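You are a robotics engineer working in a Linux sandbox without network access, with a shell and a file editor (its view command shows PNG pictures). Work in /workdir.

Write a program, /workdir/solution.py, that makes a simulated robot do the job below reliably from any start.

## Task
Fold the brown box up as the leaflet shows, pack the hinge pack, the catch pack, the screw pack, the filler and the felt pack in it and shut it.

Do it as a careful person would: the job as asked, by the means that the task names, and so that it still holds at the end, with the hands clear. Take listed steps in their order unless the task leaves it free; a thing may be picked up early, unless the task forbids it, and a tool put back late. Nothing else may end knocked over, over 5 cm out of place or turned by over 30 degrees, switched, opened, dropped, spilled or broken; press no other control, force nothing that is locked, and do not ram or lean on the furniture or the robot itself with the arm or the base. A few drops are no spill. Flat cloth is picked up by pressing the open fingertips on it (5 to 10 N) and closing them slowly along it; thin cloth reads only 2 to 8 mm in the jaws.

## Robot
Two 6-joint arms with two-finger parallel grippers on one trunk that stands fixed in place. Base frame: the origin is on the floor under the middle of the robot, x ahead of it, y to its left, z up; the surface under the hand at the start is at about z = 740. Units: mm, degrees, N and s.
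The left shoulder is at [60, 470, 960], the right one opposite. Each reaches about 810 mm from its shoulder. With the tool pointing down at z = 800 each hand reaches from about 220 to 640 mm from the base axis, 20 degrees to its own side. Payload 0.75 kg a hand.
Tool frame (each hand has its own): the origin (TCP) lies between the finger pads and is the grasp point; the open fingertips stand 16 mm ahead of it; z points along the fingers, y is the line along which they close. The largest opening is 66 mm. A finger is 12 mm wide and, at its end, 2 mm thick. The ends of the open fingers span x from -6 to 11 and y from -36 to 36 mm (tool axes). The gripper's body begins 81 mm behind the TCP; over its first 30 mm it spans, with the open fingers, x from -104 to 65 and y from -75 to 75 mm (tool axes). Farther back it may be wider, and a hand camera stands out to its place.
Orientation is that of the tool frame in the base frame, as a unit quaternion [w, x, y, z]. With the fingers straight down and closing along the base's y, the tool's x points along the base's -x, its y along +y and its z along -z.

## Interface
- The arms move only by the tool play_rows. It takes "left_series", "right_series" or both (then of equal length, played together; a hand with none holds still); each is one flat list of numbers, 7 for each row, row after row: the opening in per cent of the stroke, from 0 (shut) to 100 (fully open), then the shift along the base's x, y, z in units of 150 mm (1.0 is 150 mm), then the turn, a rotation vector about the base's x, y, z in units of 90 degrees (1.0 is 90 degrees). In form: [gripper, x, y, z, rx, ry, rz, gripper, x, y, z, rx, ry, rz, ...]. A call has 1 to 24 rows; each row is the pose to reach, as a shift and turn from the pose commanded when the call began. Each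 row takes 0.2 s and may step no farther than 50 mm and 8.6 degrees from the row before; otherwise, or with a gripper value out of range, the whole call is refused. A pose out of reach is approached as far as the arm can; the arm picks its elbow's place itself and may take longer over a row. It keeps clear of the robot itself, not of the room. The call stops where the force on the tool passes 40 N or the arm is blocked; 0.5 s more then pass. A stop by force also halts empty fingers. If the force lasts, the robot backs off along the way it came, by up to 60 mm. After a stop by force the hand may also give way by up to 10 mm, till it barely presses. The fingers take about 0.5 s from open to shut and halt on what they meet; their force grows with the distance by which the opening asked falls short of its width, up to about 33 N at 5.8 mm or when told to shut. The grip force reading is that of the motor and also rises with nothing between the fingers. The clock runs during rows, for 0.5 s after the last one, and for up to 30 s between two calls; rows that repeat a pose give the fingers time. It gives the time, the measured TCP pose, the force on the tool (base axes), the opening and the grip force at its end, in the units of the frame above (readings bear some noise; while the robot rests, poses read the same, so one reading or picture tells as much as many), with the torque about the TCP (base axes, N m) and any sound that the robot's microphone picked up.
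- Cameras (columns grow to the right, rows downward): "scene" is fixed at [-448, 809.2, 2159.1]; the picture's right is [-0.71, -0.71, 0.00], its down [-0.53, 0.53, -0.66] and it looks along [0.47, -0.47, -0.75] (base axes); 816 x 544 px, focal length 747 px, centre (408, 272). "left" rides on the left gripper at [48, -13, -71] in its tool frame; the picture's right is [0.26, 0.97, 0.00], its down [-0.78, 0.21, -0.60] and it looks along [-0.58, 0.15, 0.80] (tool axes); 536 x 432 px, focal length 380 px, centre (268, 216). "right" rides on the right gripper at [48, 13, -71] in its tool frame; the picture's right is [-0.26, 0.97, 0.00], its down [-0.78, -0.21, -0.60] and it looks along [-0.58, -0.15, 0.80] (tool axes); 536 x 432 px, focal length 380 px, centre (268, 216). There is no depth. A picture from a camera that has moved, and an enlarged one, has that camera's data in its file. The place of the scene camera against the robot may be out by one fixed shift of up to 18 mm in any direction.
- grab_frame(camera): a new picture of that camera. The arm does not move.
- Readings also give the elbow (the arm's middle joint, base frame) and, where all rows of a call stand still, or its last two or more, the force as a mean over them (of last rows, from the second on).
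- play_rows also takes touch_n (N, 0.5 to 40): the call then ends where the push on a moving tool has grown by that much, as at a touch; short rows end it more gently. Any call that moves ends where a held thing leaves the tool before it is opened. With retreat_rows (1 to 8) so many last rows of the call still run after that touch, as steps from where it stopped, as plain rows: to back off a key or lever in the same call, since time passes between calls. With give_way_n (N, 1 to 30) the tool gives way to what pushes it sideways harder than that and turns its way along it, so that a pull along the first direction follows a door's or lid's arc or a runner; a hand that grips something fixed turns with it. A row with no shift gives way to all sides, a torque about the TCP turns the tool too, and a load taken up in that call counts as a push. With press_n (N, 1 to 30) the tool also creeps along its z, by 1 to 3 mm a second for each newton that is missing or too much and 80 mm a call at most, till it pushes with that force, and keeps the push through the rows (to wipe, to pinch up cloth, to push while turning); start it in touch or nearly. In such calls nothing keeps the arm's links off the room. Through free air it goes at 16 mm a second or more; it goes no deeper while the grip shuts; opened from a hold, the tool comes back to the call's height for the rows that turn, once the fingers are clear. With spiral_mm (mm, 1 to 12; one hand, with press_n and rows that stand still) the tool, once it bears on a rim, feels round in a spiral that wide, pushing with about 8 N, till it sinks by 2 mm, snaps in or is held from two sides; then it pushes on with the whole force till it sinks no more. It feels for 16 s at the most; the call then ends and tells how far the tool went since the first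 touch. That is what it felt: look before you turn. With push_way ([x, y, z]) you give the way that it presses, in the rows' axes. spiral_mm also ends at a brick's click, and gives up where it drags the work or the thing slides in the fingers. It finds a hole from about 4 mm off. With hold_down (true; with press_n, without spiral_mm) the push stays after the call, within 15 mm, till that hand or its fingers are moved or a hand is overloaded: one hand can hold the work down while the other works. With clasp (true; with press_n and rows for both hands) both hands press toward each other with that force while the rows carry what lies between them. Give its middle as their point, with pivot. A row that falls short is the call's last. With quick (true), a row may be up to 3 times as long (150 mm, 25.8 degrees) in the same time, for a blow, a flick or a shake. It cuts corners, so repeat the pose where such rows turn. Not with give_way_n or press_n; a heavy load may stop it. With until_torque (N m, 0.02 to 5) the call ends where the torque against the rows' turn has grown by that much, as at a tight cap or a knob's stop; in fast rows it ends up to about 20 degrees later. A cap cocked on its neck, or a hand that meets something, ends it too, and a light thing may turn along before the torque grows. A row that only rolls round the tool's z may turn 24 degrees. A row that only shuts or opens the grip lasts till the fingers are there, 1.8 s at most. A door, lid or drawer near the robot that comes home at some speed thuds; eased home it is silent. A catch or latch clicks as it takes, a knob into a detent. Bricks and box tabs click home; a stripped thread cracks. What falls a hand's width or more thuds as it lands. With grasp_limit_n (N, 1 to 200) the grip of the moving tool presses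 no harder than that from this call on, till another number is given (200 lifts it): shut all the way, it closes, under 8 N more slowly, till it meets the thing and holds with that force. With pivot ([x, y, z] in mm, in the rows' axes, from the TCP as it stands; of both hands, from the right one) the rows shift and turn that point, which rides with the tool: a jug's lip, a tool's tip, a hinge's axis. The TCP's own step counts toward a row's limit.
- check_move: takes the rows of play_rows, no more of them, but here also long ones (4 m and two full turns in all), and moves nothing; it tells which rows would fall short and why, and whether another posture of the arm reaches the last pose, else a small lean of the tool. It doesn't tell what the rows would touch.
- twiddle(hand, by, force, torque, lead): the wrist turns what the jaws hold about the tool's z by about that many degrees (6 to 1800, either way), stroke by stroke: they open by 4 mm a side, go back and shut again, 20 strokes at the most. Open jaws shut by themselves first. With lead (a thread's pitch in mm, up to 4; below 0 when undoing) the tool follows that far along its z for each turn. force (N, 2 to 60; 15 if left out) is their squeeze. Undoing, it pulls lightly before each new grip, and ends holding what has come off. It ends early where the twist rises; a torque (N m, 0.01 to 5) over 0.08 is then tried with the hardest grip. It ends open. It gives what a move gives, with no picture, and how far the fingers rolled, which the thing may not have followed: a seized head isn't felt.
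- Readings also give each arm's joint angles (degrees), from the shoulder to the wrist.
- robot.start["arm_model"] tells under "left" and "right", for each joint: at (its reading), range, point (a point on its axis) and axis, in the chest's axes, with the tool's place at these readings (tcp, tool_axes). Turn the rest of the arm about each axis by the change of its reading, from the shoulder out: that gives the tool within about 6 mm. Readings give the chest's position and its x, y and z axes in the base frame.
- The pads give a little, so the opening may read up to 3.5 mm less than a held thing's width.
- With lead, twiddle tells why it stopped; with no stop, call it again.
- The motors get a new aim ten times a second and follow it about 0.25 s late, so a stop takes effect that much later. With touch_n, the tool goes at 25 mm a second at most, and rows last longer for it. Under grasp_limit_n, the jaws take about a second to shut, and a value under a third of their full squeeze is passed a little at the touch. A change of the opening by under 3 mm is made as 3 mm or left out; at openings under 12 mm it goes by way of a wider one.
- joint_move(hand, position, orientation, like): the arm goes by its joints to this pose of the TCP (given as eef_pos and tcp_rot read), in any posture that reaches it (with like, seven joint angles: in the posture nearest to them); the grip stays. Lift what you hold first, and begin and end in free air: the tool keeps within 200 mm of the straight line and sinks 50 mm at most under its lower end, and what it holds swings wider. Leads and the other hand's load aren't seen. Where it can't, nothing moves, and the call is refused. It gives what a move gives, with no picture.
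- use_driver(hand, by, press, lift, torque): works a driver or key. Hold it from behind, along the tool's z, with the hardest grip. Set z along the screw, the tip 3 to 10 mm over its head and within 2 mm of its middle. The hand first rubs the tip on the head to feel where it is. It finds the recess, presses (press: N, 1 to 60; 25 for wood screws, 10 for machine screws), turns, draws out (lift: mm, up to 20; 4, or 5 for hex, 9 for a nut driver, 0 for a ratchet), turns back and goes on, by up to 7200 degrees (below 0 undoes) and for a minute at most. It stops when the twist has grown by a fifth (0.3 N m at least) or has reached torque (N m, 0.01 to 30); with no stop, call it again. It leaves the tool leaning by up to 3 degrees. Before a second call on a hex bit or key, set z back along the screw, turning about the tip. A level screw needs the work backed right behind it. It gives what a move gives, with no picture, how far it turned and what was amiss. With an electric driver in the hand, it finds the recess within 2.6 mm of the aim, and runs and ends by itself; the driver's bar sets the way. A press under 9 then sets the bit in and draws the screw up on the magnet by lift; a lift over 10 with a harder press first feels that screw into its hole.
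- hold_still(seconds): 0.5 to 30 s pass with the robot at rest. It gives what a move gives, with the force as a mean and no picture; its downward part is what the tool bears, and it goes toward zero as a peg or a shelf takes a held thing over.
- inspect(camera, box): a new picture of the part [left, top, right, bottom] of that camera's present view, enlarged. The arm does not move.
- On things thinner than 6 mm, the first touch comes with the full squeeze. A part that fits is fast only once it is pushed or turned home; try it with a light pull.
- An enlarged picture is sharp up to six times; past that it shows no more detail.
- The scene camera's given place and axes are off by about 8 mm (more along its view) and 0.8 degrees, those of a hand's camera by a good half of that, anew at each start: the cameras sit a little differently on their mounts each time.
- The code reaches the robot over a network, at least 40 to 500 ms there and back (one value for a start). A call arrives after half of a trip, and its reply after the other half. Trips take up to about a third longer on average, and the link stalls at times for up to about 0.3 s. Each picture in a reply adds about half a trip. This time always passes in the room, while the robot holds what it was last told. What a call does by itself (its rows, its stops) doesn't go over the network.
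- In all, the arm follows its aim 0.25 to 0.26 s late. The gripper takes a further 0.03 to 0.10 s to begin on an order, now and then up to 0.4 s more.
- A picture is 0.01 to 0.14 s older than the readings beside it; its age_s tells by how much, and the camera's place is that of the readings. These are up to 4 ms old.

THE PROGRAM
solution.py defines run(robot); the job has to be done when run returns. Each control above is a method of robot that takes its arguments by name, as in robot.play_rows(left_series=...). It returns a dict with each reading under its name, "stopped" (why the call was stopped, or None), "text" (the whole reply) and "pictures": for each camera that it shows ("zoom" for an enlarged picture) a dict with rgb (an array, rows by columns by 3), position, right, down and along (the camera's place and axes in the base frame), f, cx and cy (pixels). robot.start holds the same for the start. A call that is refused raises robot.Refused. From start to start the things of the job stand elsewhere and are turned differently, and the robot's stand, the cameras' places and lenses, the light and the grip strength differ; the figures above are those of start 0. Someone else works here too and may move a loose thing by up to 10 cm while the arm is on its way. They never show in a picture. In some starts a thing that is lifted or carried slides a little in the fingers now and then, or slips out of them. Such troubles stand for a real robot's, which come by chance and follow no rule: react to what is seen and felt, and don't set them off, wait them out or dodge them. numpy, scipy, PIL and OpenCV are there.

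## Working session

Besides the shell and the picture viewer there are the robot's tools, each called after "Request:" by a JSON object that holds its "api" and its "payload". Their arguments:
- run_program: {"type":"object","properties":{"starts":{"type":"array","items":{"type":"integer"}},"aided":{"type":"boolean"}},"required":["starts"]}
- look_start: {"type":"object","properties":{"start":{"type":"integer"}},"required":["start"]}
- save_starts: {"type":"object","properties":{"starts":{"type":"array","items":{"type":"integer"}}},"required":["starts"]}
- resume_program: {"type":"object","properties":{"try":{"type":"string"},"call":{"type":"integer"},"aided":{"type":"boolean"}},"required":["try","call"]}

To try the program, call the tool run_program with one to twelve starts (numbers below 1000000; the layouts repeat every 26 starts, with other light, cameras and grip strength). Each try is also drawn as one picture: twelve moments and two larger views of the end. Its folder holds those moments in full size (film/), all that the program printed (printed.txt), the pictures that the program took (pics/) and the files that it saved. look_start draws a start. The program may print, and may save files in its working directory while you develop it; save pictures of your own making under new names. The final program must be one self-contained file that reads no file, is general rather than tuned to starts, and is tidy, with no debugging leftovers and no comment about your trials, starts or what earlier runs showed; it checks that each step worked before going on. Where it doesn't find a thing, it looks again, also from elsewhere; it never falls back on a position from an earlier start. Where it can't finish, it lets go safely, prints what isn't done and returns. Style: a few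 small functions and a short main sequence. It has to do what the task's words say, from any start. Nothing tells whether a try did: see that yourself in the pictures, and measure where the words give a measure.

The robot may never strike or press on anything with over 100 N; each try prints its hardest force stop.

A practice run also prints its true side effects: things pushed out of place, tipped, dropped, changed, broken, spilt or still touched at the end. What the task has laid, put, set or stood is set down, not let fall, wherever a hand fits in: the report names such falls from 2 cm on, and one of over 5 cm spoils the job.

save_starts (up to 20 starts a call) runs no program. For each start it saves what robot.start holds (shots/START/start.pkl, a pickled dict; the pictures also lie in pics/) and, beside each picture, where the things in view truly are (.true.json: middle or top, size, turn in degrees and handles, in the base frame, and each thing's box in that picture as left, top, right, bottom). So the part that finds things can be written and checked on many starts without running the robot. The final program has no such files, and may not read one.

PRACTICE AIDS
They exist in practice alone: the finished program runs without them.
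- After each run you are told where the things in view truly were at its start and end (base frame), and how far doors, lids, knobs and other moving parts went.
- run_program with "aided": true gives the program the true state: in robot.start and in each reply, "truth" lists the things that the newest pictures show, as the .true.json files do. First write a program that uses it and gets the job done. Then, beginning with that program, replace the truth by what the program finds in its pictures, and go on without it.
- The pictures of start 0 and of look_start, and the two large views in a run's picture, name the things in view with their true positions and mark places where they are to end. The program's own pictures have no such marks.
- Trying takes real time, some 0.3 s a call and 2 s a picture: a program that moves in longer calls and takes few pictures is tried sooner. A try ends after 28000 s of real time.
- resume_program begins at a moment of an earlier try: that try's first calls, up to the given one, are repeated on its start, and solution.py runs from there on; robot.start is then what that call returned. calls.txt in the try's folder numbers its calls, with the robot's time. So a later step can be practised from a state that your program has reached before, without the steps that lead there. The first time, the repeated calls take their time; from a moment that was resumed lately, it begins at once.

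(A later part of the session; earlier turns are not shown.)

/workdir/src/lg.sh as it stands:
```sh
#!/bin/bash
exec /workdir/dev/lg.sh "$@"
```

View /workdir/start0/pics/000_scene.png

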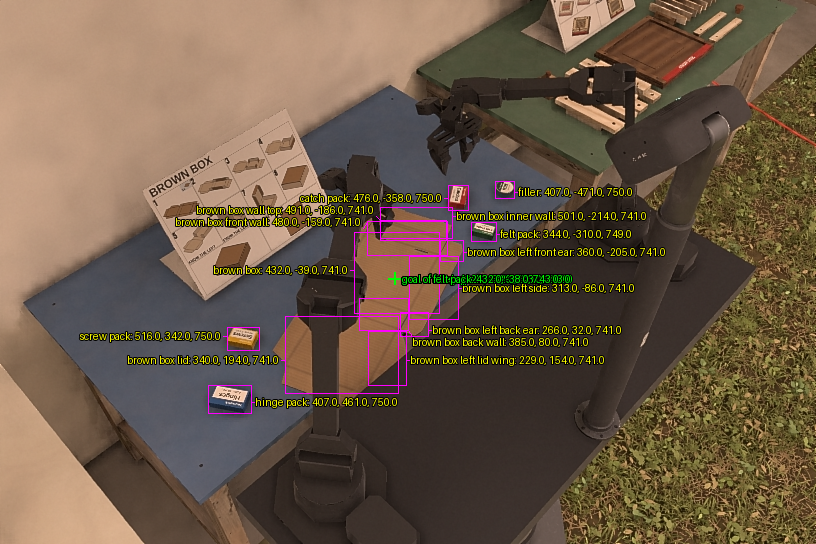

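```bash
cd /workdir; cat dev/an2.py; echo ------; cat dev/an3.py; echo -----; cat dev/topv.py; echo ----; cat dev/geom.py; cat dev/lg.sh; cat dev/mont.py
```

```text
from kin import *
exec(open('base.py').read())
import cv2
from scipy.optimize import least_squares
from scipy.ndimage import map_coordinates
np.set_printoptions(suppress=True,precision=1,linewidth=200)
# half outline, counter-clockwise (card on the left of travel)
def segs_from(V):
    S=[]
    for poly in V:
        for a,b in zip(poly[:-1],poly[1:]):
            S.append((a,b));S.append(((-b[0],b[1]),(-a[0],a[1])))
    return np.array(S,float)
V=[[(0,-213.5),(40,-213.5)],[(42,-216.5),(72,-216.5)],[(74,-213.5),(96.5,-213.5),(99.5,-156)],
   [(105,-159),(143.5,-159),(153.3,-140),(153.3,-101)],[(155,-100),(155,100)],[(153.3,101),(153.3,139),(143.5,158),(105,158)],
   [(142,211),(142,322),(98,339.5)],[(92,349),(80,392),(0,392)],
   [(38,-94.5),(74,-94.5)][::-1],[(74,-98.5),(38,-98.5)][::-1]]
V[-2]=[(38,-94.5),(74,-94.5)];V[-1]=[(74,-98.5),(38,-98.5)]
S=segs_from(V)
def samples(S,step=4):
    P=[];N=[];I=[]
    for i,(a,b) in enumerate(S):
        L=np.linalg.norm(b-a);t=(b-a)/L;n=max(2,int(L/step))
        for f in np.linspace(2,L-2,n): P.append(a+t*f);N.append([t[1],-t[0]]);I.append((i,f/L))
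    return np.array(P),np.array(N),np.array(I)
def proj(P,pos,Rc,cam):
    d=(P-pos)@Rc
    return np.stack([cam['cx']+cam['f']*d[:,0]/d[:,2]-.5,cam['cy']+cam['f']*d[:,1]/d[:,2]-.5],1),d[:,2]
def camR(cam):
    u,s,vt=np.linalg.svd(np.array([cam['right'],cam['down'],cam['along']]).T);return u@vt
def edges(F,ok,x,n,rad):
    t=np.arange(-rad-3,rad+3.01,.5)
    X=x[:,None]+n[:,None]*t[None,:,None]
    f=map_coordinates(F,[X[...,1],X[...,0]],order=1,mode='nearest');o=map_coordinates(ok,[X[...,1],X[...,0]],order=0,cval=0)
    cr=(f[:,:-1]>.5)&(f[:,1:]<=.5)&(o[:,1:]>0)&(o[:,:-1]>0)
    cost=np.where(cr,np.abs(t[:-1]),1e3);k=cost.argmin(1);i=np.arange(len(x))
    good=cost[i,k]<=rad
    off=t[k]+.5*(f[i,k]-.5)/np.maximum(f[i,k]-f[i,k+1],1e-6)
    return off,good
def feat(rgb):
    a=rgb.astype('f4');F=a[...,0]-.58*a[...,2]
    card=(a[...,0]>1.35*a[...,2])&(a[...,0]>90)&(a[...,0]>1.08*a[...,1])
    c=cv2.erode(card.astype('u1'),np.ones((5,5))).astype('f4')
    lev=cv2.GaussianBlur(F*c,(0,0),6)/np.maximum(cv2.GaussianBlur(c,(0,0),6),1e-4)
    lev=np.where(lev>30,lev,100)
    return F/lev
if __name__=='__main__':
    out=[]
    for run in ['004_start4','004_start1']:
        L=pickle.load(open(f'../runs/{run}/log.pkl','rb'))
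        pics=[(i,e) for i,e in enumerate(L) if e['kind']=='pic']
        T={t['name']:t for i,e in pics for t in e['truth']}
        c=np.array(T['brown box']['centre'][:2]);v=np.array(T['brown box lid flap']['centre'][:2])-T['brown box inner wall']['centre'][:2];yaw=np.degrees(np.arctan2(-v[0],v[1]))
        B=rz(yaw);print(c,yaw)
        mask={h:cv2.erode((np.max([e['pic']['rgb'].max(2) for i,e in pics if e['cam']==h],0)>115).astype('u1'),np.ones((9,9))) for h in HANDS}
        P2,N2,I=samples(S)
        P=np.c_[P2,np.zeros(len(P2))]@B.T+[*c,742.8];N=np.c_[N2,np.zeros(len(P2))]@B.T
        for i,e in pics:
            cam=e['pic'];h=e['cam'];F=feat(cam['rgb']);R0=camR(cam);p0=np.array(cam['position']);w=np.zeros(6)
            tcp=np.array(e['read'][h+'_eef_pos'])
            def pose(w):
                D=Rot.from_rotvec(np.radians(w[3:])).as_matrix();return tcp+w[:3]+D@(p0-tcp),D@R0
            for rad in [45,35,25,15,10,6,4,3,2]:
                x,d=proj(P,*pose(w),cam);n=proj(P+N,*pose(w),cam)[0]-x;n/=np.linalg.norm(n,axis=1)[:,None]
                tg=proj(P+np.cross([0,0,1],N),*pose(w),cam)[0]-x;tg/=np.linalg.norm(tg,axis=1)[:,None];n2=np.c_[tg[:,1],-tg[:,0]];n=n2*np.sign((n2*n).sum(1))[:,None]
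                off,g=edges(F,mask[h],x,n,rad);g&=d>20
                y=(x+n*off[:,None])[g]
                r=least_squares(lambda w:np.r_[((proj(P[g],*pose(w),cam)[0]-y)*n[g]).sum(1),w[:3]/15,w[3:]/5],w,loss='cauchy',f_scale=max(rad/5,.5));w=r.x
            res=r.fun[:-6];sd=np.sqrt(np.diag(np.linalg.inv(r.jac.T@r.jac)))*.5
            Rt=quat(e['read'][h+'_tcp_rot'])
            q=np.array(e['read'][h+'_joint angles'])[[0,1,3,4,5,6]]
            A=rz(SIDE[h]*q[0])
            print(run[-1],h[0],g.sum(),'%.2f'%np.median(abs(res)),'arm frame',A.T@w[:3],A.T@w[3:],'sd',sd[:3].max().round(1),q.round())
            out.append(dict(run=run,h=h,q=q,w=w,B=B,c=c,I=I[g],y=y,n=n[g],cam={k:v for k,v in cam.items() if k!='rgb'},read=e['read'],cmd=e['cmd'][h],pose=pose(w),res=res,qprev=np.array(L[i-3]['read'][h+'_joint angles'])[[0,1,3,4,5,6]]))
    pickle.dump(out,open('/tmp/fits.pkl','wb'))
------
from an2 import *
np.set_printoptions(suppress=True,precision=2,linewidth=200)
F=pickle.load(open('/tmp/fits.pkl','rb'))
F=[f for f in F if np.abs(f['w'][:3]).max()<13 and len(f['y'])>80]
def rv(x): return Rot.from_rotvec(np.radians(x)).as_matrix()
# outline residuals per segment (mm, outward)
import collections
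acc=collections.defaultdict(list)
for f in F:
    i=f['I'][:,0].astype(int);P2=S[i,0]+(S[i,1]-S[i,0])*f['I'][:,1:];f['P']=np.c_[P2,np.zeros(len(P2))]@f['B'].T+[*f['c'],742.8]
    x,d=proj(f['P'],*f['pose'],f['cam'])
    for a,r,dd in zip(i,f['res'],d): acc[a].append(-r*dd/380)
for a in sorted(acc): print(S[a].ravel(),len(acc[a]),np.median(acc[a]).round(2),end=' | ' if a%2==0 else '\n')
def grav(h,q):
    s=SIDE[h];up=rz(s*q[0])@ry(q[1]);fo=up@ry(q[2]);R=fo@rz(s*q[3])@ry(q[4])
    e=up@[60,0,300];w=e+300*fo[:,2];ms=[(e/2,.8),((e+w)/2,.8),(w+100*R[:,2],1.0)]
    ax=[None,up[:,1],up[:,1],s*fo[:,2],R[:,1],None];org=[None,0*e,e,w,w,None];t=np.zeros(6)
    for j in (1,2,3,4):
        for p,m in ms[min(j-1,2):]: t[j]+=np.cross(p-org[j],[0,0,-9.81*m])@ax[j]/1000
    return t
def model(f,x,use):
    h=f['h'];q=f['q'];p0=np.array(f['read'][h+'_eef_pos']);R0=quat(f['read'][h+'_tcp_rot'])
    cp=R0.T@(f['cam']['position']-p0);cR=R0.T@camR(f['cam'])
    dq=x[:6]*('j' in use)+x[21:27]*grav(h,q)*('g' in use)+x[27:33]*np.sign(q-f['qprev'])*('k' in use)
    pa,Ra=forward(h,q);pb,Rb=forward(h,q+dq)
    p=p0+pb-pa+x[6:9]*('t' in use);R=Rb@Ra.T@R0
    if 'b' in use: R=rv(x[9:12])@R
    if 'a' in use: A=rz(SIDE[h]*q[0]);R=A@rv(x[18:21])@A.T@R
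    return p+R@(cp+x[12:15]),R@rv(x[15:18])@cR
for run in ['004_start4','004_start1']:
  for h in HANDS:
    G=[f for f in F if f['run']==run and f['h']==h]
    for use in ['tb','ta','jt','jtb','jtbg','jtbgk']:
        def res(x): 
            return np.concatenate([((proj(f['P'][::4],*model(f,x,use),f['cam'])[0]-f['y'][::4])*f['n'][::4]).sum(1) for f in G]+[x*.3])
        r=least_squares(res,np.zeros(33),loss='soft_l1');x=r.x
        print(run[-1],h[0],len(G),use,'rms px %.2f'%np.sqrt(np.mean(r.fun[:-33]**2)),*[f'{n}{x[a:b]}' for n,a,b in [('j',0,6),('t',6,9),('b',9,12),('a',18,21),('c',12,18),('g',21,27),('k',27,33)] if n in use+'c'])
-----
import pickle,json,numpy as np,cv2,sys
def top(pic,xs,ys,z=740):
    X,Y=np.meshgrid(xs,ys,indexing='ij');d=np.stack([X,Y,0*X+z],-1)-pic['position'];w=d@pic['along']
    return cv2.remap(np.ascontiguousarray(pic['rgb']),(pic['cx']+pic['f']*(d@pic['right'])/w).astype('f4'),(pic['cy']+pic['f']*(d@pic['down'])/w).astype('f4'),cv2.INTER_LINEAR)
if __name__=='__main__':
    out=[]
    for n in range(20):
        p=pickle.load(open(f'shots/{n}/start.pkl','rb'))['pictures']['scene'];p={k:np.array(v) for k,v in p.items()}
        im=top(p,np.arange(900,100,-4.),np.arange(800,-800,-4.)).copy()
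        for x in(245,555): cv2.line(im,(0,(900-x)//4),(400,(900-x)//4),(255,0,0),1)
        for y in(-500,0,500): cv2.line(im,((800-y)//4,0),((800-y)//4,200),(255,255,0),1)
        cv2.putText(im,str(n),(3,14),0,.5,(255,255,0),1);out.append(im)
    cv2.imwrite('/tmp/a.png',np.vstack([np.hstack(out[i:i+4]) for i in range(0,20,4)])[:,:,::-1])
----
"""design-time clearance checks"""
from kin import *
exec(open('/workdir/dev/box.py').read())
from scipy.spatial import cKDTree
def boxpts(x,y,z,d=8):
    g=[np.linspace(a,b,max(2,int(abs(b-a)/d)+1)) for a,b in(x,y,z)];P=np.stack(np.meshgrid(*g,indexing='ij'),-1)
    m=np.ones(P.shape[:3],bool);m[1:-1,1:-1,1:-1]=0;return P[m]
def finger():
    P=[]
    for z in np.arange(16,-73,-3):
        x0=np.interp(z,[-72,-60,-55,16],[-19,-19,-26,-2]);x1=np.interp(z,[-72,-60,-50,-38,16],[20,20,29,24,10]);y0=np.interp(z,[-55,16],[6,0]);y1=np.interp(z,[-38,16],[24,2])
        P+=[(x,y,z) for x in np.linspace(x0,x1,5) for y in(y0,y1)]
    return np.array(P)
FING=finger()
big=boxpts((-22,22),(-22,22),(-13,13))@ry(25).T+[-89,0,-114]
BODY={h:dict(rail=boxpts((-19,19),(-75,75),(-98,-72)),plate=boxpts((-38,30),(-25,25),(-132,-84)),big=np.r_[big,boxpts((-70,-38),(-10,10),(-130,-112))],cam=boxpts((44,64),(13*SIDE[h]-11,13*SIDE[h]+11),(-94,-71)),wrist=boxpts((-28,28),(-28,28),(-225,-132),12)) for h in SIDE}
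def hand_parts(h,p,R,opening,q=None):
    d={k:v@R.T+p for k,v in BODY[h].items()}
    for s in(1,-1): d['f+' if s>0 else 'f-']=((FING+[0,opening/2,0])*[1,s,1])@R.T+p
    if q is not None:
        up=rz(SIDE[h]*q[0])@ry(q[1]);fo=up@ry(q[2]);d['fore']=boxpts((-22,22),(-32,32),(0,290),16)@fo.T+[60,-SIDE[h]*470,960]+up@[60,0,300]
    return d
def poly_dist(P,poly):
    a=np.array(poly,float);b=np.roll(a,-1,0);e=b-a;w=P[:,None,:2]-a;t=np.clip((w*e).sum(2)/(e*e).sum(1),0,1)
    d=np.linalg.norm(w-t[...,None]*e,axis=2).min(1);inside=(e[:,0]*w[...,1]-e[:,1]*w[...,0]>=0).all(1)
    return np.hypot(np.where(inside,0,d),P[:,2])-1.5
def box_clear(P,c,B,angles):
    P=(P-c)@B;return {n:poly_dist((P-t)@R,PANELS[n][3]).min() for n,(R,t) in panel_frames(angles).items()}
#!/bin/bash
# newest run's log from a pattern on; repeats of box pose and angles are dropped
cd /workdir; d=${2:-$(ls -d runs/* | tail -1)}; echo $d $(tail -1 $d/calls.txt)
python3 - "$d" "${1:-.}" <<'P'
import sys,re
old={};on=False
for l in open(sys.argv[1]+'/log.txt'):
    l=l.rstrip();on=on or re.search(sys.argv[2],l)
    m=re.search(r'\[\d+\.0, -?\d+\.0, \d+\.0\] \S+ t\d+',l)
    if m:
        if old.get('box')==m[0]: l=l.replace(m[0],'')
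        old['box']=m[0]
    for k,v in re.findall(r' ([a-z]+)=(-?[\d.]+)',l):
        if abs(old.get(k,0)-float(v))<.6: l=l.replace(f' {k}={v}','')
        else: old[k]=float(v)
    if on: print(re.sub(r' +',' ',re.sub(r'(\d)\.0?(?!\d)',r'\1',l)).replace('[ ','[').replace(' ]',']').replace(' t0','')[:230])
P
grep -A30 Traceback $d/printed.txt | tail -3
import sys
from PIL import Image, ImageDraw
def mont(files,out='/tmp/a.png',cols=2,scale=1.0,crop=None):
    ims=[Image.open(f).convert('RGB') for f in files]
    if crop: ims=[i.crop(crop) for i in ims]
    w=int(max(i.size[0] for i in ims)*scale);h=int(max(i.size[1] for i in ims)*scale)
    M=Image.new('RGB',(w*cols,h*((len(ims)+cols-1)//cols)))
    for k,i in enumerate(ims):
        i=i.resize((int(i.size[0]*scale),int(i.size[1]*scale)),Image.LANCZOS)
        ImageDraw.Draw(i).text((3,3),files[k].split('/')[-1],fill=(255,255,0))
        M.paste(i,((k%cols)*w,(k//cols)*h))
    M.save(out)
if __name__=='__main__':
    a=sys.argv[1:]
    mont(a[2:],cols=int(a[0]),scale=float(a[1]))
```

```bash
cd /workdir; for r in 031 033; do dev/lg.sh 'RESUMED' runs/${r}_start1 | cut -c1-200 | head -60; done
```

```text
runs/031_start1 177 351.5 s inspect
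runs/033_start1 188 364.2 s inspect
```

```bash
cd /workdir; for r in 030 031 033; do dev/lg.sh 'front|roll|press' runs/${r}_start1 | cut -c1-190 | tail -42; done
```

```text
edge l tip [-0.8 -213.4 1.8] err [-0.8 -0.4 0.8] F [5 -6 4] op 65.9 0 
lift 10 l tip [-1.2 -212.8 9.7] err [-1.2 -0.8 -0.3] F [-3 -3 -2] op 65.9 0.3 iw=1.1 wt=1.5 fw=3.4
lift 20 l tip [-1.2 -211.8 19.1] err [-1.2 -1.8 -0.9] F [-3 -4 -2] op 65.9 0 iw=3.3 wt=3.9 fw=6
lift 32 l tip [0.4 -202.6 34.3] err [0.4 3.4 2.3] F [-3 0 -2] op 65.9 0 iw=0.5 wt=0.5
lift 45 l tip [-0.5 -195.4 47.6] err [-0.5 3.6 2.6] F [-3 2 -2] op 65.9 0 
lift 58 l tip [-0.1 -187.7 61] err [-0.1 2.3 3] F [-3 1 -2] op 65.9 0.1 
off l tip [0 -222.2 22.4] err [0 -0.2 0.4] F [-0 0 1] op 65.9 0.1 [414, 2, 741] 177
edge3 l tip [0.5 -212.9 1.5] err [0.5 0.1 1] F [4 -10 7] op 65.9 0.4 
lift 10 l tip [0.4 -212.5 9.5] err [0.4 -0 -0.5] F [-3 -6 -3] op 65.9 0.3 iw=1.4 wt=1.8 fw=3.4
lift 20 l tip [0.3 -211.3 19.6] err [0.3 -0.3 -0.4] F [-1 -5 -2] op 65.9 0.1 iw=4.2 wt=4.8 fw=5.9
lift 32 l tip [-0 -205.5 32.6] err [-0 1.5 0.6] F [-3 -3 -2] op 65.9 0.6 iw=7.2 wt=8.1 fw=11.3
lift 45 l tip [0 -198.4 45.6] err [0 1.6 0.6] F [-5 -2 -4] op 65.9 0 iw=8.7 wt=9.8 fw=17.4
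lift 58 l tip [0.6 -189.9 57.8] err [0.6 0.1 -0.2] F [-4 -1 -3] op 65.9 0.1 fw=25.1
off l tip [1.4 -223.6 21] err [1.4 -1.6 -1] F [-1 0 0] op 65.9 0.1 iw=0.9 wt=0.8 fw=7.5
under l tip [-0.3 -212.9 8.1] err [-0.3 -0.9 1.1] F [2 -0 2] op 0 23.2 
front 36 l tip [-4.9 -186.9 58.3] err [-4.9 -6.7 2.6] F [2 -8 1] op 0 22.9 [416, 1, 741] 176 iw=13.1 wt=14.2 fw=24
front 72 l tip [-1.2 -136.1 91.5] err [-1.2 -2.7 -0] F [-0 -2 -3] op 0 23.1 iw=7 wt=9.1 fw=64.1 lfe=85.3 rfe=85.5
front 90 l tip [0.4 -105.3 97.5] err [0.4 -1.3 0.5] F [3 -4 1] op 0 23.6 wt=8.4 fw=83.5 rfe=88.6 lfe=88.5
roll 30 l tip [-0.1 -91 87.3] err [-0.1 1.8 3.5] F [2 -4 6] op 25.2 0.5 iw=13.3 wt=18 fw=90.6 rfe=91.1 lfe=91.2
roll 60 l tip [0.9 -91.6 67.4] err [0.9 4 2.5] F [3 -0 6] op 62.8 1.7 wt=47.8 iw=12.5 rfe=93.2 lfe=93.9
roll 90 l tip [1 -81.1 53.4] err [1 0.3 0.5] F [5 -5 8] op 45.8 1.7 wt=74.1 iw=14 rfe=97.6 lfe=98 ls=86.5
roll 120 l tip [-0.2 -83.1 40.2] err [-0.2 -0 2.1] F [5 -7 9] op 39.9 1.8 wt=73.1 iw=46.9 lfe=94.3 rfe=94.3 ls=87.4
ODD 323 ['stopped in row 2 (left hand): the held thing left the tool; the commanded pose is now the measured one']
roll 150 l tip [0.4 -90.7 25.7] err [0.4 -1.3 0.1] F [1 -3 -1] op 26.7 3.7 [416, 0, 741] 176 iw=77.4 wt=76.4 fw=89.4 lfe=89.9 rfe=89.6 ls=88.4
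[[0.1 2.4 0.6 0.1 0.4 0.1]
 [-0.1 0.2 -0.2 -0.4 0 -0.2]]
ODD 330.3 ['stopped in row 2 (left hand): the held thing left the tool; the commanded pose is now the measured one']
roll 156 l tip [-0.1 -91.3 25.8] err [-0.1 -0.3 2.8] F [-0 -3 -6] op 23.1 4.7 [416, 0, 742] 176 iw=81 rs=88.7
ODD 333 ['stopped in row 2 (left hand): the held thing left the tool; the commanded pose is now the measured one']
roll 162 l tip [-0.3 -92.3 26] err [-0.3 0.5 4.5] F [-0 -1 -4] op 20.4 4.7 [416, -1, 742] 176 iw=85.1
ODD 335.8 ['stopped in row 2 (left hand): the held thing left the tool; the commanded pose is now the measured one']
roll 168 l tip [-0.8 -93.7 26.1] err [-0.8 0.8 5.8] F [-3 -0 -2] op 15.5 10.4 [416, -1, 741] 176 iw=92.5 wt=75.5 fw=90.4
roll 174 l tip [-0.8 -94.2 26.2] err [-0.8 2.2 6.7] F [-4 1 3] op 14.5 9.2 iw=96.5 wt=73.3
ODD 339.9 ['stopped in row 2 (left hand): the held thing left the tool; the commanded pose is now the measured one']
roll 180 l tip [-1.2 -96.3 26.2] err [-1.2 2 7.2] F [-0 1 -0] op 9.7 9.8 iw=109.3 wt=68.8
roll 184 l tip [-1.2 -96.8 26.1] err [-1.2 2.7 7.1] F [-3 3 -1] op 8.4 17.7 iw=110.6 wt=69.5
shut l tip [-0.6 -97.1 26.1] err [-0.6 2.4 7.1] F [-3 2 -3] op 8.4 17.3 
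gap 12 l tip [0.2 -95.8 26.3] err [0.2 3.7 7.3] F [-3 3 0] op 12.2 1.7 iw=106.4 fw=89.6 wt=68.4
gap 16 l tip [0.3 -95.6 26.5] err [0.3 3.9 7.5] F [-2 4 -1] op 16.6 2.3 iw=102.9 wt=67.3
gap 20 l tip [0.4 -95.4 26.7] err [0.4 4.1 7.7] F [-2 4 -2] op 19.9 1.5 iw=100.2 fw=88.9 wt=66.4
open l tip [0.4 -95.6 27] err [0.4 3.9 8] F [-0 3 -2] op 26.5 1.7 iw=96.3 wt=64.6
up l tip [-3.1 -96.9 98.4] err [-3.1 2.6 9.4] F [0 -0 -2] op 26 0 iw=65 wt=43.7 fw=51.7 ls=87.7 rfe=86
lift 58 l tip [-0.7 -186.8 61.3] err [-0.7 3.2 3.3] F [-3 2 -3] op 65.9 0.1 
off l tip [0.4 -221.8 22.3] err [0.4 0.2 0.3] F [-2 0 1] op 65.9 0 
edge l tip [-0.8 -213.4 1.8] err [-0.8 -0.4 0.8] F [5 -6 4] op 65.9 0 
lift 10 l tip [-1.2 -212.8 9.7] err [-1.2 -0.8 -0.3] F [-3 -3 -2] op 65.9 0.3 iw=1.1 wt=1.5 fw=3.4
lift 20 l tip [-1.2 -211.8 19.1] err [-1.2 -1.8 -0.9] F [-3 -4 -2] op 65.9 0 iw=3.3 wt=3.9 fw=6
lift 32 l tip [0.4 -202.6 34.3] err [0.4 3.4 2.3] F [-3 0 -2] op 65.9 0 iw=0.5 wt=0.5
lift 45 l tip [-0.5 -195.4 47.6] err [-0.5 3.6 2.6] F [-3 2 -2] op 65.9 0 
lift 58 l tip [-0.1 -187.7 61] err [-0.1 2.3 3] F [-3 1 -2] op 65.9 0.1 
off l tip [0 -222.2 22.4] err [0 -0.2 0.4] F [-0 0 1] op 65.9 0.1 [414, 2, 741] 177
edge3 l tip [0.5 -212.9 1.5] err [0.5 0.1 1] F [4 -10 7] op 65.9 0.4 
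lift 10 l tip [0.4 -212.5 9.5] err [0.4 -0 -0.5] F [-3 -6 -3] op 65.9 0.3 iw=1.4 wt=1.8 fw=3.4
lift 20 l tip [0.3 -211.3 19.6] err [0.3 -0.3 -0.4] F [-1 -5 -2] op 65.9 0.1 iw=4.2 wt=4.8 fw=5.9
lift 32 l tip [-0 -205.5 32.6] err [-0 1.5 0.6] F [-3 -3 -2] op 65.9 0.6 iw=7.2 wt=8.1 fw=11.3
lift 45 l tip [0 -198.4 45.6] err [0 1.6 0.6] F [-5 -2 -4] op 65.9 0 iw=8.7 wt=9.8 fw=17.4
lift 58 l tip [0.6 -189.9 57.8] err [0.6 0.1 -0.2] F [-4 -1 -3] op 65.9 0.1 fw=25.1
off l tip [1.4 -223.6 21] err [1.4 -1.6 -1] F [-1 0 0] op 65.9 0.1 iw=0.9 wt=0.8 fw=7.5
under l tip [-0.3 -212.9 8.1] err [-0.3 -0.9 1.1] F [2 -0 2] op 0 23.2 
front 36 l tip [-4.9 -186.9 58.3] err [-4.9 -6.7 2.6] F [2 -8 1] op 0 22.9 [416, 1, 741] 176 iw=13.1 wt=14.2 fw=24
front 72 l tip [-1.2 -136.1 91.5] err [-1.2 -2.7 -0] F [-0 -2 -3] op 0 23.1 iw=7 wt=9.1 fw=64.1 lfe=85.3 rfe=85.5
front 90 l tip [0.4 -105.3 97.5] err [0.4 -1.3 0.5] F [3 -4 1] op 0 23.6 wt=8.4 fw=83.5 rfe=88.6 lfe=88.5
roll 30 l tip [-0.1 -91 87.3] err [-0.1 1.8 3.5] F [2 -4 6] op 25.2 0.5 iw=13.3 wt=18 fw=90.6 rfe=91.1 lfe=91.2
roll 60 l tip [0.9 -91.6 67.4] err [0.9 4 2.5] F [3 -0 6] op 62.8 1.7 wt=47.8 iw=12.5 rfe=93.2 lfe=93.9
roll 90 l tip [1 -81.1 53.4] err [1 0.3 0.5] F [5 -5 8] op 45.8 1.7 wt=74.1 iw=14 rfe=97.6 lfe=98 ls=86.5
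roll 120 l tip [-0.2 -83.1 40.2] err [-0.2 -0 2.1] F [5 -7 9] op 39.9 1.8 wt=73.1 iw=46.9 lfe=94.3 rfe=94.3 ls=87.4
ODD 323 ['stopped in row 2 (left hand): the held thing left the tool; the commanded pose is now the measured one']
roll 150 l tip [0.4 -90.7 25.7] err [0.4 -1.3 0.1] F [1 -3 -1] op 26.7 3.7 [416, 0, 741] 176 iw=77.4 wt=76.4 fw=89.4 lfe=89.9 rfe=89.6 ls=88.4
ODD 330.5 ['stopped in row 3 (left hand): the held thing left the tool; the commanded pose is now the measured one']
roll 156 l tip [-2 -90.7 21.2] err [-2 0.4 0.8] F [-1 -2 3] op 23.9 5.2 iw=80.2 wt=78.2 rfe=90.2 rs=88.6
ODD 333.2 ['stopped in row 2 (left hand): the held thing left the tool; the commanded pose is now the measured one']
roll 162 l tip [-3.6 -90.8 19.7] err [-3.6 1.9 5.3] F [2 -7 6] op 21 7.1 [416, -1, 741] 176 iw=84.4 fw=90.5 wt=78.9
roll 168 l tip [-3.9 -92 18.7] err [-3.9 2.6 8.4] F [-1 -4 11] op 18.1 7.6 iw=89.9 wt=77
roll 174 l tip [-5.1 -93.8 16.4] err [-5.1 2.6 10.2] F [-0 -5 13] op 14.3 9.5 [417, -2, 741] 176 iw=101.9 wt=70.5
ODD 339.4 ['stopped in row 2 (left hand): the held thing left the tool; the commanded pose is now the measured one']
ODD 340.5 ['stopped in row 1 (left hand): the held thing left the tool; the commanded pose is now the measured one']
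roll 180 l tip [-6.7 -96 14.9] err [-6.7 2.2 12.7] F [3 -6 10] op 8.6 12.5 [418, -2, 741] 176 iw=110.3 wt=69.7 rfe=89.6
roll 184 l tip [-5.2 -95.3 13.1] err [-5.2 4.2 15] F [3 -6 16] op 8.4 20.4 [418, -3, 741] 176 iw=111.4 wt=68.6
shut l tip [-5.3 -95.3 13] err [-5.3 4.2 14.9] F [2 -6 16] op 8.4 20.5 
gap 12 l tip [-5.4 -93.9 11.7] err [-5.4 5.6 13.6] F [1 -2 4] op 12.4 2.3 [418, -3, 741] 175 fw=89.7 iw=107.2
gap 16 l tip [-2.1 -91.5 8.1] err [-2.1 8 10] F [-1 2 1] op 25.8 0.6 fw=88.8 iw=98.7 wt=67.1
gap 20 l tip [-1.7 -91.6 7.9] err [-1.7 7.9 9.7] F [-1 1 2] op 20.2 0.9 iw=101.9
open l tip [-1.5 -90.7 7.9] err [-1.5 8.8 9.7] F [2 -1 1] op 26.5 0.5 iw=98.7 wt=66.4
up l tip [3.8 -94.3 73.5] err [3.8 5.2 -14.6] F [-0 1 -2] op 26.2 0 [418, -3, 741] 176 iw=64.7 wt=45.4 fw=51.9 rfe=86 ls=87.7
lift 58 l tip [-0.1 -187.7 61] err [-0.1 2.3 3] F [-3 1 -2] op 65.9 0.1 
off l tip [0 -222.2 22.4] err [0 -0.2 0.4] F [-0 0 1] op 65.9 0.1 [414, 2, 741] 177
edge3 l tip [0.5 -212.9 1.5] err [0.5 0.1 1] F [4 -10 7] op 65.9 0.4 
lift 10 l tip [0.4 -212.5 9.5] err [0.4 -0 -0.5] F [-3 -6 -3] op 65.9 0.3 iw=1.4 wt=1.8 fw=3.4
lift 20 l tip [0.3 -211.3 19.6] err [0.3 -0.3 -0.4] F [-1 -5 -2] op 65.9 0.1 iw=4.2 wt=4.8 fw=5.9
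lift 32 l tip [-0 -205.5 32.6] err [-0 1.5 0.6] F [-3 -3 -2] op 65.9 0.6 iw=7.2 wt=8.1 fw=11.3
lift 45 l tip [0 -198.4 45.6] err [0 1.6 0.6] F [-5 -2 -4] op 65.9 0 iw=8.7 wt=9.8 fw=17.4
lift 58 l tip [0.6 -189.9 57.8] err [0.6 0.1 -0.2] F [-4 -1 -3] op 65.9 0.1 fw=25.1
off l tip [1.4 -223.6 21] err [1.4 -1.6 -1] F [-1 0 0] op 65.9 0.1 iw=0.9 wt=0.8 fw=7.5
under l tip [-0.3 -212.9 8.1] err [-0.3 -0.9 1.1] F [2 -0 2] op 0 23.2 
front 36 l tip [-4.9 -186.9 58.3] err [-4.9 -6.7 2.6] F [2 -8 1] op 0 22.9 [416, 1, 741] 176 iw=13.1 wt=14.2 fw=24
front 72 l tip [-1.2 -136.1 91.5] err [-1.2 -2.7 -0] F [-0 -2 -3] op 0 23.1 iw=7 wt=9.1 fw=64.1 lfe=85.3 rfe=85.5
front 90 l tip [0.4 -105.3 97.5] err [0.4 -1.3 0.5] F [3 -4 1] op 0 23.6 wt=8.4 fw=83.5 rfe=88.6 lfe=88.5
roll 30 l tip [-0.1 -91 87.3] err [-0.1 1.8 3.5] F [2 -4 6] op 25.2 0.5 iw=13.3 wt=18 fw=90.6 rfe=91.1 lfe=91.2
roll 60 l tip [0.9 -91.6 67.4] err [0.9 4 2.5] F [3 -0 6] op 62.8 1.7 wt=47.8 iw=12.5 rfe=93.2 lfe=93.9
roll 90 l tip [1 -81.1 53.4] err [1 0.3 0.5] F [5 -5 8] op 45.8 1.7 wt=74.1 iw=14 rfe=97.6 lfe=98 ls=86.5
roll 120 l tip [-0.2 -83.1 40.2] err [-0.2 -0 2.1] F [5 -7 9] op 39.9 1.8 wt=73.1 iw=46.9 lfe=94.3 rfe=94.3 ls=87.4
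ODD 323 ['stopped in row 2 (left hand): the held thing left the tool; the commanded pose is now the measured one']
roll 150 l tip [0.4 -90.7 25.7] err [0.4 -1.3 0.1] F [1 -3 -1] op 26.7 3.7 [416, 0, 741] 176 iw=77.4 wt=76.4 fw=89.4 lfe=89.9 rfe=89.6 ls=88.4
ODD 329.2 ['stopped in row 2 (left hand): the held thing left the tool; the commanded pose is now the measured one']
ODD 330.6 ['stopped in row 1 (left hand): the held thing left the tool; the commanded pose is now the measured one']
roll 180 l tip [-2.2 -96.8 27.7] err [-2.2 1.5 8.5] F [2 -4 -3] op 8.4 29.6 [417, -1, 742] 176 iw=110.9 wt=69.1 fw=90.4
raw -8 0 {'grasp_limit_n': 13} None l tip [-4 -96 27.6] err [-4 2.3 8.3] F [-1 -4 0] op 8.6 14.1 [418, -2, 742] 175 rs=88.3
[]
over r tip [75.5 -95.9 65.5] err [1.5 1.1 -2.5] F [-1 -4 -1] op 0 25.4 [417, -7, 742] 176 iw=111.8 wt=68.2
on r tip [75.7 -96.3 59.3] err [1.7 0.7 1.3] F [1 4 8] op 0 25.6 [418, -7, 743] 175 t1
down 10 r tip [75.4 -96.3 59.2] err [1.4 0.7 1.2] F [1 5 13] op 0 25.5 
down 18 r tip [75.2 -96.5 59.1] err [1.2 0.5 1.1] F [-0 2 19] op 0 25.6 
down 26 r tip [75 -96.7 58.8] err [1 0.3 0.8] F [-0 2 24] op 0 25.6 [418, -7, 744] 176 t1 iw=110.6 wt=69.5
down 34 r tip [74.8 -96.4 58.4] err [0.8 0.6 0.4] F [-0 1 28] op 0 25.6 [418, -7, 743] 176 t1 iw=107.9 wt=72.3
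down 42 r tip [74.7 -95.6 57.7] err [0.7 1.4 -0.3] F [-1 3 30] op 0 25.8 [418, -6, 743] 176 t1 iw=101.8 wt=78.6
raw 0 0 {'grasp_limit_n': 200} None l tip [3.4 -99.4 28] err [-3.4 6.2 8.8] F [1 -2 -2] op 8.4 32.9 iw=100.9 wt=79.5
['heard: click, click']
raw 0 20 {} None l tip [3.6 -98.6 28.2] err [-3.1 7 8.9] F [1 -1 -1] op 13.4 0.1 [418, -6, 742] 176 wt=84.7 iw=94.5 rs=89
[]
raw 0 30 {} None l tip [3.3 -98.4 28.7] err [-3.4 7.2 9.4] F [1 -2 -0] op 19.3 0.2 wt=89.5 iw=89.7 ls=89.2
[]
up l tip [4.2 -96.6 29.5] err [-2.5 9 10.2] F [0 0 1] op 19.3 0.2 [403, -10, 769] 175 t13 fw=89.5 iw=91.2 wt=88
raw 45 30 {} None l tip [5.6 -99.1 61.2] err [-1.1 6.5 42] F [0 1 -2] op 19.3 0.1 [402, -8, 772] 175 t13 wt=87.2 iw=92
[]
raw 45 30 {} None l tip [2.6 -97.7 105.6] err [-4.1 7.9 86.4] F [0 -0 -2] op 19.3 0.1 [402, -7, 772] 175 t14
[]
```

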